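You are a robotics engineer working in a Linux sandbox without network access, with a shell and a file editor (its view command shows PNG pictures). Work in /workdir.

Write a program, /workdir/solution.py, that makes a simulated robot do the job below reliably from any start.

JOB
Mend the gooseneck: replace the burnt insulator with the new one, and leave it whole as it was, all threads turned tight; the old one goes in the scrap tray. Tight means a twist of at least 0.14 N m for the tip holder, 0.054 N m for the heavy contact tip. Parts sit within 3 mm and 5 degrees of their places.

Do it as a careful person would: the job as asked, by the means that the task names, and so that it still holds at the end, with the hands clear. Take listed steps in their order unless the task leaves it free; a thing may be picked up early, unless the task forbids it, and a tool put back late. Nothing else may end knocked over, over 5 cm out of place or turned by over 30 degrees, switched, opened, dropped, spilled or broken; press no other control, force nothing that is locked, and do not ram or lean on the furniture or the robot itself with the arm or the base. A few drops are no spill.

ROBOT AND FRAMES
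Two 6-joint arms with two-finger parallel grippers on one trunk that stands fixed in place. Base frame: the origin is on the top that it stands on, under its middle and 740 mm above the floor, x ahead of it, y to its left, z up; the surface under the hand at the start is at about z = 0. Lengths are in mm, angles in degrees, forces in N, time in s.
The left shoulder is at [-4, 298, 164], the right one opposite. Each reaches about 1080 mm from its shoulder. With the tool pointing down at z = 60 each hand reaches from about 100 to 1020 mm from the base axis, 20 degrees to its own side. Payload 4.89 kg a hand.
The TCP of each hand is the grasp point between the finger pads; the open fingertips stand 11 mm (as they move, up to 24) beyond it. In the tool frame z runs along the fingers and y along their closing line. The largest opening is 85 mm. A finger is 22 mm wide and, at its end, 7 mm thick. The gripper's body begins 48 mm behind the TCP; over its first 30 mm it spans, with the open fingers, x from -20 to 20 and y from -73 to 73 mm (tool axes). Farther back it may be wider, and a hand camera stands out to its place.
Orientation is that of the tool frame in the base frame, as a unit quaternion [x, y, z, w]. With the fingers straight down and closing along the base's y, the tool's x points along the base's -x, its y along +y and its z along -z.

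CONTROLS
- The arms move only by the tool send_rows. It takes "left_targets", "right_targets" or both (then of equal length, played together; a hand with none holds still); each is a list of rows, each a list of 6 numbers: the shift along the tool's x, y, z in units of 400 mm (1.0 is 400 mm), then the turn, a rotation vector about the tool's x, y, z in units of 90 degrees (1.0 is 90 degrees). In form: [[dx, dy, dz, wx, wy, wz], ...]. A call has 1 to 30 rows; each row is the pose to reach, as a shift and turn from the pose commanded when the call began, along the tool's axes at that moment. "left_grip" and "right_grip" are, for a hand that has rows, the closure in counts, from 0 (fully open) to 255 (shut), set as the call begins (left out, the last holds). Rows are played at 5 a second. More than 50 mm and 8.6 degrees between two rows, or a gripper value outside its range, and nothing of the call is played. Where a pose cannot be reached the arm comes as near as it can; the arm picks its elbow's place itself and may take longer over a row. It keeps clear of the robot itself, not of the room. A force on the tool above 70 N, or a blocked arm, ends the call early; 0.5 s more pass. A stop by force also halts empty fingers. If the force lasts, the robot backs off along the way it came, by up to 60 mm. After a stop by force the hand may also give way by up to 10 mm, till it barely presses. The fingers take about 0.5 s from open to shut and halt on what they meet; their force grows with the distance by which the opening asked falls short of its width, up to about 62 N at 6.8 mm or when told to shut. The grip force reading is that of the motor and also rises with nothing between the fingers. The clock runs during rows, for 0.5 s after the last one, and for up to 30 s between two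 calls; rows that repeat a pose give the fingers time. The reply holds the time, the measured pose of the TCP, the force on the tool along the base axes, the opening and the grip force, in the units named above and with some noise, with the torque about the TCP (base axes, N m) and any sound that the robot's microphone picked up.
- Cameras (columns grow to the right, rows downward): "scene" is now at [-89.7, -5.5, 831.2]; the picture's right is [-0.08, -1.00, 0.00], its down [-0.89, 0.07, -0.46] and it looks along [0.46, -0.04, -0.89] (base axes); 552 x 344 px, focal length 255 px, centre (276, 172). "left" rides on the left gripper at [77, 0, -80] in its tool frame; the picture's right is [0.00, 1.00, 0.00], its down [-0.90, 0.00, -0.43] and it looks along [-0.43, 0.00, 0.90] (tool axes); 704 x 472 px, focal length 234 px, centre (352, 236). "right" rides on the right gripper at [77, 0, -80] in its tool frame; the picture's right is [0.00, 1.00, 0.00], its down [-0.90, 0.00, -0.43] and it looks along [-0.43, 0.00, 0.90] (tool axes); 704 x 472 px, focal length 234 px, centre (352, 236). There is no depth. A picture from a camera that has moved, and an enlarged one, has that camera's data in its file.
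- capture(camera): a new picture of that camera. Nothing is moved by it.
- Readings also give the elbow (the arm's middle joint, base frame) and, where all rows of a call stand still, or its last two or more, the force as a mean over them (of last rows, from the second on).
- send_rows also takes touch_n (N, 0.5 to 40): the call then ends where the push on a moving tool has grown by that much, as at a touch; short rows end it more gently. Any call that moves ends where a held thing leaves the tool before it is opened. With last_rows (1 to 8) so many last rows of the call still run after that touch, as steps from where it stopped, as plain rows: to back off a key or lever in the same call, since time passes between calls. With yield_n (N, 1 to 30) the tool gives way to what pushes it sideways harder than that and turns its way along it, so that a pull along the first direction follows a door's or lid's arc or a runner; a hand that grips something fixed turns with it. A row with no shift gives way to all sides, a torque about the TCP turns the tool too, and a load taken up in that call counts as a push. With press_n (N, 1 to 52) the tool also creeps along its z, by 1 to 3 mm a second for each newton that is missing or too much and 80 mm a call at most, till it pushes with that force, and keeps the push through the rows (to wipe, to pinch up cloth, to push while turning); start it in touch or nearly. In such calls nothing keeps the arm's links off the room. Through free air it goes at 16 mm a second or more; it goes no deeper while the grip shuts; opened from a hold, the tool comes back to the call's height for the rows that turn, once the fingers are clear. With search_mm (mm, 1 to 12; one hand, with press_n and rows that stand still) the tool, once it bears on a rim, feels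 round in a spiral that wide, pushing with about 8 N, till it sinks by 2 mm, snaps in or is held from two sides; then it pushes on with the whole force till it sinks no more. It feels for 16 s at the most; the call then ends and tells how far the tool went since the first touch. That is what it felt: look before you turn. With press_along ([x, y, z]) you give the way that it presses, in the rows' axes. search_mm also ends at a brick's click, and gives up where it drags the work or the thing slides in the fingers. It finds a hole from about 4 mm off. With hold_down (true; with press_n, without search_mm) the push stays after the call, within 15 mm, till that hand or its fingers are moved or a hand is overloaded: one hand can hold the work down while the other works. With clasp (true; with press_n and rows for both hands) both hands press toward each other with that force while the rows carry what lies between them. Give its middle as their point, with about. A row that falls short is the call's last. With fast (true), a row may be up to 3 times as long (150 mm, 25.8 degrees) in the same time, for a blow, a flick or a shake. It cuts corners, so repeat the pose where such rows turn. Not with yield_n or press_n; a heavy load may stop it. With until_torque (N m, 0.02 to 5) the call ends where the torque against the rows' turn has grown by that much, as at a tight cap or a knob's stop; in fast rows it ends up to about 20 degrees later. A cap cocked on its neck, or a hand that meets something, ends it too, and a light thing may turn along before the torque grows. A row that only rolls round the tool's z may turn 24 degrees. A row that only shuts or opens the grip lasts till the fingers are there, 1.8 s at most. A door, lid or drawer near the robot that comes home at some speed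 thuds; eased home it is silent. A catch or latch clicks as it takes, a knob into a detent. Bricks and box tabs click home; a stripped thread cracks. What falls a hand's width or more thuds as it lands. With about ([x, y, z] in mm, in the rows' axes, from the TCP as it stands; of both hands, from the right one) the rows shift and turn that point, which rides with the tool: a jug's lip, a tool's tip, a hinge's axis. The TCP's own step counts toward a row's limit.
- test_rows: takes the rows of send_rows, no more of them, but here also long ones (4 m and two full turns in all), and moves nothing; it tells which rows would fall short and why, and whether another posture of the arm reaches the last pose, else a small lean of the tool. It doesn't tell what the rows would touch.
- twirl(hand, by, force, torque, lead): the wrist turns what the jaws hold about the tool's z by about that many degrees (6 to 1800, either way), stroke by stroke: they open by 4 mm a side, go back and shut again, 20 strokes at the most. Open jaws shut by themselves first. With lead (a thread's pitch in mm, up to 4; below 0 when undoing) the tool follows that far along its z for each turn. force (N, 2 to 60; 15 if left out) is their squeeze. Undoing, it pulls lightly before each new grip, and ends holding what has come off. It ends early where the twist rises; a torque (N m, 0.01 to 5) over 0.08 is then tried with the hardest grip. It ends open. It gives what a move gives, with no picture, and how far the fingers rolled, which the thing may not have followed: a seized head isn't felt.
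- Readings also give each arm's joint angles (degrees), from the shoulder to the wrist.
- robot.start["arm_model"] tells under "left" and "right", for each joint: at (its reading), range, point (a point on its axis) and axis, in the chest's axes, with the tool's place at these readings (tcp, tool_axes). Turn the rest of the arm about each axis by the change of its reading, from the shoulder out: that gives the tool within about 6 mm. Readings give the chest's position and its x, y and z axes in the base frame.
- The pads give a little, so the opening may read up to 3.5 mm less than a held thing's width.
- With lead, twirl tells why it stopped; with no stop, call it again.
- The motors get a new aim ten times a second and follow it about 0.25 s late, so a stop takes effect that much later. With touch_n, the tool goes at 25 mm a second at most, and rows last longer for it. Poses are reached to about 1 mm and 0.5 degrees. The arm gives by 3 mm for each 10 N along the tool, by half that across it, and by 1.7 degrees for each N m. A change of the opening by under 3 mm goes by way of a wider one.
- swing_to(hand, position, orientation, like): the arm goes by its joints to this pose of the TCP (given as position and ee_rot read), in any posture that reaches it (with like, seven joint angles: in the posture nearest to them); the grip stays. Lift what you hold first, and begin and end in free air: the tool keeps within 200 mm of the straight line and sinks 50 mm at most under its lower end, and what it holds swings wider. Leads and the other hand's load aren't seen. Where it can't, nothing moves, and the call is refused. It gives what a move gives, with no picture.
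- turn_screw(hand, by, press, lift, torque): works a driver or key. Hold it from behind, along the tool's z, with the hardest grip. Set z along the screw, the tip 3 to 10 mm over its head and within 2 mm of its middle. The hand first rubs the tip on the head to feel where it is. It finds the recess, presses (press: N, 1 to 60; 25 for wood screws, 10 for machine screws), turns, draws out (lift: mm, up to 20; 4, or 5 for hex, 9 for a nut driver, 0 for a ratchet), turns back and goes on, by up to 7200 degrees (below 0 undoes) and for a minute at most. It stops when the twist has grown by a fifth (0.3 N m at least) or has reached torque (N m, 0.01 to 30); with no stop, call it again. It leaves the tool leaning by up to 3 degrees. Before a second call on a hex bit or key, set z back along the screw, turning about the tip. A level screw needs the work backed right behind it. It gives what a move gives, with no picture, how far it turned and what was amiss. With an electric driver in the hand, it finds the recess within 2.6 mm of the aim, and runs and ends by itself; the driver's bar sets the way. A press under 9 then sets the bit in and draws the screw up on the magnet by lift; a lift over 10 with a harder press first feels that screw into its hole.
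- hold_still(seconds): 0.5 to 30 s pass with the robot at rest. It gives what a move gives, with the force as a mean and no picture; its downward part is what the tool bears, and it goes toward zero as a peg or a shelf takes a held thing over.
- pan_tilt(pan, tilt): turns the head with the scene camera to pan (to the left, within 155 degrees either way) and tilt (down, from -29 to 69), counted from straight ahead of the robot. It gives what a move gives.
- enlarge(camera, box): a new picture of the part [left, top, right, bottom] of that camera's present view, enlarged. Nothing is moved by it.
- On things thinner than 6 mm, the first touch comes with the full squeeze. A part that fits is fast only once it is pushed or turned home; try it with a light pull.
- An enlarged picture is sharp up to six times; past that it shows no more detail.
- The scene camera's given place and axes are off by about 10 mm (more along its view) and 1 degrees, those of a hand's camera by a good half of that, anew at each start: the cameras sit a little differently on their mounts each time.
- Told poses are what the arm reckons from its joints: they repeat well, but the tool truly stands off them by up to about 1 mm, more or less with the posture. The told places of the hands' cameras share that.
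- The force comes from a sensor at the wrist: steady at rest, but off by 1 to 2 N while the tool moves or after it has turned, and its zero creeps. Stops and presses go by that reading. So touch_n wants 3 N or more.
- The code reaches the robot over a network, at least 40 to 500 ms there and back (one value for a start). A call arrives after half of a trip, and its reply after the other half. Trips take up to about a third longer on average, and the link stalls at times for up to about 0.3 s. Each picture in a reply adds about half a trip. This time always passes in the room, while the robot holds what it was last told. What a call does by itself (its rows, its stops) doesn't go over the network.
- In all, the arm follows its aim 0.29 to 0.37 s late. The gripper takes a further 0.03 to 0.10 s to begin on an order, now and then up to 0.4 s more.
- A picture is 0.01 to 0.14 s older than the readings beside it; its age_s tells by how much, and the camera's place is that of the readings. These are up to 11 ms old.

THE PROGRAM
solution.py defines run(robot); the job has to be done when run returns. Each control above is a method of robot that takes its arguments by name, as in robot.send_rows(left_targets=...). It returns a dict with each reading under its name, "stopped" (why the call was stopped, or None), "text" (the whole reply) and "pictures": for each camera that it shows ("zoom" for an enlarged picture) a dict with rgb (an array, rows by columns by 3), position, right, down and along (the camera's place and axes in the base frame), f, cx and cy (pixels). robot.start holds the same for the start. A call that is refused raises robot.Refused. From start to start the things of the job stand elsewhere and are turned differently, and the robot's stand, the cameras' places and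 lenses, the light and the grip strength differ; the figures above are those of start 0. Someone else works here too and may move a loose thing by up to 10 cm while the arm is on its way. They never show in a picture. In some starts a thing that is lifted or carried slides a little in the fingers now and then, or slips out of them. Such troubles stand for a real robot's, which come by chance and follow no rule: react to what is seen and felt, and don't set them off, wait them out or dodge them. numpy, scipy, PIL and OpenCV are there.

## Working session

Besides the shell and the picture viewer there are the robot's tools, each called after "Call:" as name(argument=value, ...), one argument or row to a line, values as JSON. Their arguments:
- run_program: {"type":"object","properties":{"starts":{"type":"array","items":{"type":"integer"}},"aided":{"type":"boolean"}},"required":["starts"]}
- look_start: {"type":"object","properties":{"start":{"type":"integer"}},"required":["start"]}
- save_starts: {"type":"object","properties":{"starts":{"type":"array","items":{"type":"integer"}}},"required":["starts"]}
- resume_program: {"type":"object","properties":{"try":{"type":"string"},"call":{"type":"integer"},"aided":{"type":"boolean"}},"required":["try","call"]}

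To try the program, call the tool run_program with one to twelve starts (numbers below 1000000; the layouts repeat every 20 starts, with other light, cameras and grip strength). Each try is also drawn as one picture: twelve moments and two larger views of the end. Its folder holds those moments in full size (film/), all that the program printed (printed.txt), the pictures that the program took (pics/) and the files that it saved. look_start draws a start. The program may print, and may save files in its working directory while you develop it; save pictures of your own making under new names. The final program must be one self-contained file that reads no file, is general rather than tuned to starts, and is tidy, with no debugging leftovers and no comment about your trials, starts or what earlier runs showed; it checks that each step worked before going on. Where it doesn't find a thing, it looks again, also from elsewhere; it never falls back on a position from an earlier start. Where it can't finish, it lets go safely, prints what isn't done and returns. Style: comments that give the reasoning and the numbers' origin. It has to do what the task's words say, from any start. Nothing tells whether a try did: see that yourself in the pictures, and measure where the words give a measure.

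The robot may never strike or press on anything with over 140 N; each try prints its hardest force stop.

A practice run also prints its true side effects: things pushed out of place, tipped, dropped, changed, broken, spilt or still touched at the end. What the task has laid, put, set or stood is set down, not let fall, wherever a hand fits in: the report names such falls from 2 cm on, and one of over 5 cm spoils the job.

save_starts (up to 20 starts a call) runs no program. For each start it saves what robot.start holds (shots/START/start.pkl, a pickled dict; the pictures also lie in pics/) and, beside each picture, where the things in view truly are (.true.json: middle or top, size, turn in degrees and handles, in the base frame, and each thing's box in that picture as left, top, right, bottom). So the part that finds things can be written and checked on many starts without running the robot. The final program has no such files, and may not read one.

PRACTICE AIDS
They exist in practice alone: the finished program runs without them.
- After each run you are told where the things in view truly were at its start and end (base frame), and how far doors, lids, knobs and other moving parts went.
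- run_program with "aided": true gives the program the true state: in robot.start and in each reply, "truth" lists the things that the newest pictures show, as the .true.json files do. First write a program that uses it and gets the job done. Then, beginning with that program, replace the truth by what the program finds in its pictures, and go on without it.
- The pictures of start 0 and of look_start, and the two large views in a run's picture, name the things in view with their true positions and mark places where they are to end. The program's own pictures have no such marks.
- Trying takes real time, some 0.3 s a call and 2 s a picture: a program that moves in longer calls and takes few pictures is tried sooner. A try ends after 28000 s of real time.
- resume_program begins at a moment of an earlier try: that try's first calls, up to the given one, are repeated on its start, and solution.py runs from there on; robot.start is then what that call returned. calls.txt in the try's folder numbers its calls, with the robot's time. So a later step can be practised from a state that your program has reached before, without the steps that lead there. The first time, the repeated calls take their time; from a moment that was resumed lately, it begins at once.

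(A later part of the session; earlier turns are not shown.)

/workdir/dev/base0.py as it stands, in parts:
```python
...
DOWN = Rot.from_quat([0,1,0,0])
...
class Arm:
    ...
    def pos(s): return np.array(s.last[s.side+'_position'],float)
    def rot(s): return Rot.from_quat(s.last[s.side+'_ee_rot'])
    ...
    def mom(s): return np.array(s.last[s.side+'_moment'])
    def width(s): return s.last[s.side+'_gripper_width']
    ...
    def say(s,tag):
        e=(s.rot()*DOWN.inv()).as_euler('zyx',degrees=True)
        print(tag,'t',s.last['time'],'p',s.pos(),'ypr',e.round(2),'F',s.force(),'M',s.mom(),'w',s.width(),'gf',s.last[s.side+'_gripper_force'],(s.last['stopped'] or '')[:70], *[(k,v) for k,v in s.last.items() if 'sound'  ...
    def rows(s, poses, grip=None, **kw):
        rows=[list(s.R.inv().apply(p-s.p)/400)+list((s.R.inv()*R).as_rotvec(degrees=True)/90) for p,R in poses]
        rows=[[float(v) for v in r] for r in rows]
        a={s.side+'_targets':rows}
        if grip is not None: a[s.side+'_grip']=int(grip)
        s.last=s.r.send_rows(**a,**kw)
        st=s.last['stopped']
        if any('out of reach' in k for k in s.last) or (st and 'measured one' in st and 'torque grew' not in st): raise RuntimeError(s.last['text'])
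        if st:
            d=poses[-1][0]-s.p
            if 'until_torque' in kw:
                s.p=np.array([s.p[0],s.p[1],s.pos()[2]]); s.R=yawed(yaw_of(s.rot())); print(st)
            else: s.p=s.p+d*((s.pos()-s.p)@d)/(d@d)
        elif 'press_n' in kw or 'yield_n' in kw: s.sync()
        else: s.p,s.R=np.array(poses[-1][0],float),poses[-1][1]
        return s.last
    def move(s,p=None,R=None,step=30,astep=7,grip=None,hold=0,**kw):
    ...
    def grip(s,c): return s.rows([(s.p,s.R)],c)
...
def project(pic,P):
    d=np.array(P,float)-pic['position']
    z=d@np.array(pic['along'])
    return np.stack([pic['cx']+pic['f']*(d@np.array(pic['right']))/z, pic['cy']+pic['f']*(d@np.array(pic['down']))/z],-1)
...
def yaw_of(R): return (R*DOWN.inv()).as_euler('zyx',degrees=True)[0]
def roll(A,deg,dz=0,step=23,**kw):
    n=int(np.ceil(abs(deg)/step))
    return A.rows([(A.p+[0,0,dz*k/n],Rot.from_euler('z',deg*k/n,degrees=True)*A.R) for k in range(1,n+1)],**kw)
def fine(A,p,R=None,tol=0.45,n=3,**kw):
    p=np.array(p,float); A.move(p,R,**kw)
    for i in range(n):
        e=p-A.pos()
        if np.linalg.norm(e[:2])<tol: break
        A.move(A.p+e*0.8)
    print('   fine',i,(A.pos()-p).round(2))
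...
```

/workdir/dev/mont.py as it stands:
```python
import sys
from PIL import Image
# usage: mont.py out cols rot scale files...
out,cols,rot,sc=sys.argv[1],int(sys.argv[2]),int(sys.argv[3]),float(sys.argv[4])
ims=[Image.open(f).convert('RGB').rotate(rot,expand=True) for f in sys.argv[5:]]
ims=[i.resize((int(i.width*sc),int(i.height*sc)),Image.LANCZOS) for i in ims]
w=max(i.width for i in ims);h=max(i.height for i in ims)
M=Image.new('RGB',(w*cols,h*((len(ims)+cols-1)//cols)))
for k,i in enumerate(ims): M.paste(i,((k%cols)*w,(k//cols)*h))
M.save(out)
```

```bash
cd /workdir; cat runs/011_start0/printed.txt | grep -v fine| head -26| cut -c1-230 | sed 's/(right hand): the force on the tool//'; P=runs/011_start0/pics; python3 dev/mont.py pics/a.png 2 0 1 $(ls $P/*zoom.png | tail -2)
```

```text
tight t 376.2 p [300.2 -99.9 143.2] ypr [-10.67  -0.11  -0.01] F [-1.6  0.5  2.9] M [ 0.04 -0.44  0.23] w 17.6 gf 61.6 
tight t 377.4 p [300.2 -99.9 143.2] ypr [-12.63   0.    -0.  ] F [-1.8  0.9  3.4] M [-0.09 -0.44  0.27] w 17.6 gf 61.9 
tight t 378.6 p [300.2 -99.9 143.2] ypr [-14.48   0.    -0.  ] F [-1.5  0.9  2.9] M [-0.06 -0.37  0.3 ] w 17.6 gf 61.6 
tight t 379.8 p [ 300.2 -100.   143.2] ypr [-16.44   0.    -0.  ] F [-1.8  1.1  3.2] M [-0.09 -0.42  0.37] w 17.6 gf 62.2 
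[('tip h', 14.0, 134.0, 0), ('heavy', 14.0, 159.0, 0)]
tip t 384.4 p [300.  -99.9 176.7] ypr [-16.8   0.   -0. ] F [-2.4  1.5  3.2] M [-0.03 -0.47  0.01] w 11.3 gf 61.8 
tiptight t 385.6 p [300.  -99.9 176.7] ypr [-17.49   0.    -0.  ] F [-2.2  0.7  3.1] M [-0.01 -0.41  0.21] w 11.3 gf 61.6 
[('tip h', 13.0, 134.0, 0), ('heavy', 13.0, 159.0, 0)]
diff t 406.2 p [ 299.8 -100.1  191. ] ypr [ 1.6  -0.   -0.23] F [-0.4  0.4 -0.3] M [-0.01 -0.04  0.  ] w 12.1 gf 0.7 stopped in row 12  changed by as mu
play diff [([301.7, -100.0], [-0.1, 0.6]), ([297.9, -99.8], [0.6, 0.4]), ([300.0, -99.9], [0.4, 0.1]), ([300.0, -99.3], [-0.3, -3.6]), ([299.9, -100.7], [-0.1, 3.3]), ([299.8, -100.5], [0.0, 1.5])]
diff t 414.8 p [ 300.3 -100.1  189.4] ypr [ 1.6  -0.   -0.23] F [ 0.9  0.5 -1.6] M [ 0.03 -0.03  0.  ] w 12.9 gf 2.6 stopped in row 3  changed by as muc
noz t 440.2 p [ 299.7 -100.3  175.3] ypr [ 1.6  -0.   -0.23] F [ 0.  -0.7 -1.1] M [ 0.1   0.   -0.01] w 28.1 gf 61.9 
play noz [([300.9, -100.4], [-3.6, -0.3]), ([298.5, -100.1], [2.2, 0.0]), ([299.6, -100.5], [0.5, 0.0]), ([299.8, -98.7], [0.0, -2.5]), ([299.6, -101.0], [0.1, 2.0]), ([299.7, -100.1], [-0.3, -0.3])]
noz t 449.9 p [ 299.9 -100.1  162.2] ypr [ 1.6  -0.   -0.11] F [ 1.6  0.4 -4.7] M [0.09 0.09 0.  ] w 28.1 gf 61.3 stopped in row 9  changed by as muc
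push t 451.1 p [ 299.9 -100.   162.5] ypr [ 1.6  -0.   -0.23] F [-0.2 -0.3  2.1] M [-0.04  0.13 -0.02] w 28.1 gf 61.8 
push t 452.3 p [300.  -99.7 161.7] ypr [ 1.6  -0.   -0.23] F [-0.5 -0.8  4.7] M [ 0.    0.12 -0.01] w 28.1 gf 61.6 
push t 453.4 p [ 300.3 -100.   158.9] ypr [ 1.6  -0.   -0.23] F [-0.7 -0.7  3.6] M [-0.03  0.09 -0.02] w 28.1 gf 61.8 
push t 454.6 p [300.1 -99.9 157.5] ypr [ 1.6  -0.   -0.23] F [-1.2 -1.3  5.4] M [ 0.01  0.08 -0.01] w 28.1 gf 61.8 
push t 455.8 p [300.2 -99.9 156.9] ypr [ 1.6   0.11 -0.23] F [-1.6 -1.7  8.4] M [-0.03  0.15  0.  ] w 28.1 gf 62.1 
push t 456.9 p [300.1 -99.9 156. ] ypr [ 1.6   0.11 -0.23] F [-2.6 -2.2 12.4] M [-0.06  0.17  0.  ] w 28.1 gf 61.9 
push t 458.1 p [300.3 -99.7 155.4] ypr [ 1.6   0.11 -0.35] F [-3.3 -2.7 15.5] M [-0.07  0.19 -0.01] w 28.1 gf 61.7 
push t 459.3 p [300.2 -99.9 152.7] ypr [ 1.6   0.11 -0.23] F [-2.7 -1.9 12.2] M [-0.1   0.11  0.  ] w 28.1 gf 61.9 
push t 460.5 p [ 300.2 -100.   151.1] ypr [ 1.6  -0.   -0.23] F [-3.2 -2.5 14.5] M [-0.08  0.14  0.  ] w 28.1 gf 61.5  ('heard', 'snap')
push t 461.8 p [ 300.2 -100.   151. ] ypr [ 1.6  -0.   -0.23] F [-4.4 -3.3 19.2] M [-0.11  0.16  0.01] w 28.1 gf 61.5 
push t 463.0 p [ 300.2 -100.   151. ] ypr [ 1.6  -0.   -0.23] F [-5.7 -4.6 24.9] M [-0.08  0.19  0.01] w 28.1 gf 61.5 
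push t 464.1 p [ 300.2 -100.   150.9] ypr [ 1.6  -0.12 -0.23] F [-6.8 -5.7 29.5] M [-0.06  0.21 -0.03] w 28.1 gf 61.6 
```

View /workdir/pics/a.png

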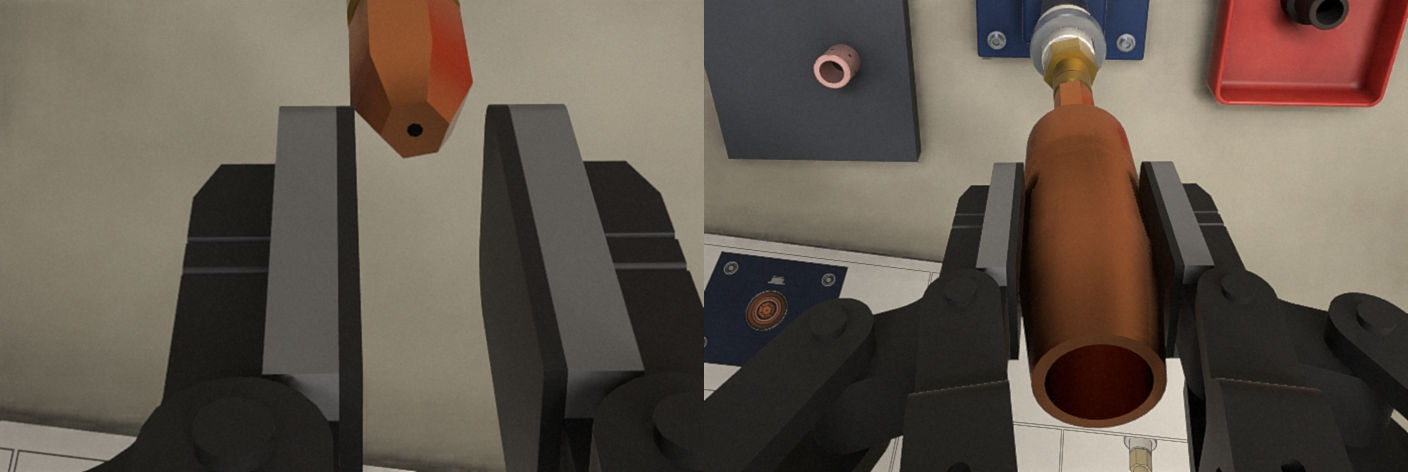

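```bash
cd /workdir; cat > dev/e10.py <<'EOF'
LOG=[]
class Abort(Exception): pass
NAMES=dict(nozzle='long nozzle',diffuser='gas diffuser',holder='tip holder',ring='nozzle seat ring',burnt='burnt insulator',new='new insulator')
# seat z, length, width, TCP over foot
P=dict(nozzle=(106,72,28,44),diffuser=(131,19,20,26.5),holder=(117,34,17.6,26.5),ring=(96,10,31,25.5),burnt=(85,32,20.7,38),new=(85,32,20.7,38))
def cnt(w): return int(np.clip(255-w*3.0,0,255))
def run(robot):
    try: job(robot)
    except Abort as e: print('ABORT',e)
    finally: pickle.dump(LOG,open('log.pkl','wb'))
def job(robot):
    L=Arm(robot,'left'); A=Arm(robot,'right'); T={}
    def upd(r):
        for t in r['truth']: T[t['name']]=t
    upd(robot.start)
    s0=robot.start['pictures']['right']
    def shot(tag,P3=None,half=None):
        if P3 is None: r=robot.capture(camera='right'); pic=r['pictures']['right']
        else:
            R=A.rot(); v=dict(position=A.pos()+R.apply([77,0,-80]),right=R.apply([0,1,0]),down=R.apply([-.9028,0,-.43]),along=R.apply([-.43,0,.9028]),f=s0['f'],cx=352,cy=236)
            c=project(v,P3); hy=half*472/704; c=np.clip(c,[half,hy],[704-half,472-hy])
            r=robot.enlarge(camera='right',box=[int(c[0]-half),int(c[1]-hy),int(c[0]+half),int(c[1]+hy)]); pic=r['pictures']['zoom']
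        upd(r); LOG.append(dict(tag=tag,pic=pic,truth=r['truth'],p=A.pos(),q=A.rot().as_quat(),w=A.width(),keys=list(r)))
    def foot(k): return np.array(T[NAMES[k]]['centre'])-[0,0,P[k][1]/2]
    N=np.array(T['long nozzle']['centre'])*[1,1,0]; Z=np.array([0,0,1.])
    def survey(tag):
        A.move([A.p[0],A.p[1],max(A.p[2],300)],grip=0,step=45)
        A.move(N+[0,-40,340],DOWN,step=45); shot(tag)
        for dx,dy in ((0,-150),(0,80)): shot(tag,N+[dx,dy,0],130)
    L.move([350,400,400],step=45); survey('survey')
    A.move(N+215*Z)
    roll(A,-90)
    for k in range(3):
        shot('cal',N+130*Z,170); shot('cal',N+165*Z,59)
        if k<2: roll(A,100)
    roll(A,-110)
    def inhand(k,tag):
        shot(f'hand {k} {tag}',A.pos()-Z*(P[k][3]-P[k][1]/2-(10 if k=='holder' else 0)),{'nozzle':125,'holder':95}.get(k,62))
        t=T[NAMES[k]]; d=A.rot().inv().apply(np.array(t['centre'])-A.pos())-[0,0,P[k][3]-P[k][1]/2]
        print(k,tag,'t',A.last['time'],'off',d.round(1),'tilt',t['tilt'],'w',A.width(),A.last['right_gripper_force'],'<<<<' if np.abs(d).max()>1.6 or t['tilt']>1 else '')
        if A.width()<P[k][2]-5:
            survey('lost'); c=np.array(T[NAMES[k]]['centre']); print(T[NAMES[k]])
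            if c[2]>-5:
                A.move([c[0],c[1],220]); shot('lostclose',c,70); roll(A,70);shot('lostclose',c,70)
            raise Abort('lost '+k)
    def up(z=235): A.move([A.p[0],A.p[1],z])
    def take(k,grip=True):
        A.move([N[0],N[1],A.p[2]],DOWN,grip=cnt(P[k][2]+18)); shot('neck before '+k,N+Z*(P[k][0]+15),70)
        fine(A,N+Z*(P[k][0]+P[k][3])); A.grip(255)
    def put(k,xy,z0):
        A.move(A.p+Z*(20 if k=='nozzle' else 10),step=3); A.move(A.p+Z*50,step=10); up(); inhand(k,'lifted'); A.move([xy[0],xy[1],235],DOWN); shot('over '+k,[xy[0],xy[1],z0],170)
        A.move([xy[0],xy[1],z0+P[k][3]+15]); inhand(k,'low'); A.move(A.p-Z*25,step=2,touch_n=3); A.grip(cnt(P[k][2]+18)); up()
    def get(k,yaw=0):
        for i in range(3):
            shot('find '+k); f=foot(k); A.move([f[0],f[1],235],grip=cnt(P[k][2]+18)); shot('find '+k,f,120); f=foot(k)
            if k=='new':
                if T[NAMES[k]]['tilt']>20:
                    shot('lostclose',f,70); roll(A,70);shot('lostclose',f,70); raise Abort('lying')
                d=N-f; yaw=np.degrees(np.arctan2(d[1],d[0])) if np.linalg.norm(d[:2])<110 else 0
                if yaw<-130: yaw+=360
                if abs(yaw-yaw_of(A.R))>1: roll(A,yaw-yaw_of(A.R))
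            A.move(f+Z*(max(P[k][1]+(24 if k=='holder' else 0),P[k][3]-20)+35)); shot('hover '+k,f+Z*P[k][1]*.6,80)
            if np.linalg.norm(foot(k)-f)>3: print('MOVED at hover',k,f,foot(k)); up(); continue
            fine(A,f+Z*P[k][3],step=5,touch_n=5); shot('around '+k,f+Z*P[k][1]*.6,100)
            if np.linalg.norm(foot(k)-f)>3: print('MOVED late',k,f,foot(k)); up(); continue
            break
        A.grip(255); inhand(k,'gripped'); up()
        if abs(yaw)>1: roll(A,-yaw)
    def fit(k,top):
        A.move([N[0],N[1],235]); fine(A,N+Z*(top+P[k][3]+8)); inhand(k,'above')
        d=np.array(T[NAMES[k]]['centre'])-A.pos(); d[2]=0
        if np.abs(d).max()>1.3: A.move(A.p-d)
        A.move([A.p[0],A.p[1],P[k][0]+P[k][3]-4],step=3,touch_n=4); print(k,'short by',A.pos()[2]-P[k][0]-P[k][3]); inhand(k,'on')
        if foot(k)[2]>P[k][0]+{'nozzle':14,'holder':6}.get(k,2): raise Abort('stuck')
    def leave(k): A.grip(cnt(P[k][2]+12)); up(); shot('neck after '+k,N+Z*(P[k][0]+15),70)
    B=np.array(T['parts board']['centre'])[:2]; slots=[B+d for d in ([60,-35],[20,35],[-20,-35],[-60,35],[-20,115],[-60,-35])]
    slots=[s for s in slots if np.linalg.norm(s-foot('new')[:2])>45 and abs(s[1]-B[1])<50]
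    take('nozzle'); put('nozzle',slots[0],13)
    take('diffuser'); put('diffuser',slots[1],13)
    take('holder'); roll(A,120,0.45)
    for k in range(6):
        A.grip(175); roll(A,-240); A.grip(255); roll(A,240,0.9); A.move(A.p+2*Z)
        if A.p[2]-A.pos()[2]<0.8: break
        A.move(A.p-2*Z)
    print('strokes',k+1); A.move(A.p+8*Z,step=3); roll(A,-120); put('holder',slots[2],13)
    take('ring'); put('ring',slots[3],13)
    take('burnt'); put('burnt',T['scrap tray']['centre'],4)
    A.move(N+200*Z); shot('bare',N+100*Z,70); up()
    get('new'); fit('new',124); leave('new')
    get('ring'); fit('ring',124); leave('ring')
    get('holder'); roll(A,120); fit('holder',124)
    for k in range(7):
        roll(A,-240,-1.0,step=15,until_torque=0.12)
        if A.last['stopped']: break
        A.grip(175); roll(A,240); A.grip(255)
    print('in strokes',k,yaw_of(A.R))
    for k in range(8):
        roll(A,-2)
        if A.mom()[2]>0.25: break
    leave('holder'); A.move(None,DOWN)
    get('diffuser'); fit('diffuser',175); leave('diffuser')
    get('nozzle'); fit('nozzle',175); A.move(A.p-Z*20,step=2,touch_n=22); A.say('pushed'); leave('nozzle')
    survey('end')
EOF
sed -i "s/        st=s.last\['stopped'\]/        st=s.last['stopped']\n        if 'heard' in s.last or (st and 'as much as' not in st): print('  !',s.last['time'],s.last.get('heard'),st,s.pos())/; s/; print(st)//" dev/base0.py
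sed -i "s/(st and 'measured one' in st and 'torque grew' not in st)/(st and ('blocked' in st or 'its limit' in st))/; s|/(d@d)|/(d@d+1e-9)|" dev/base0.py
cat dev/base0.py dev/e10.py > solution.py
```

```text
(no output)
```

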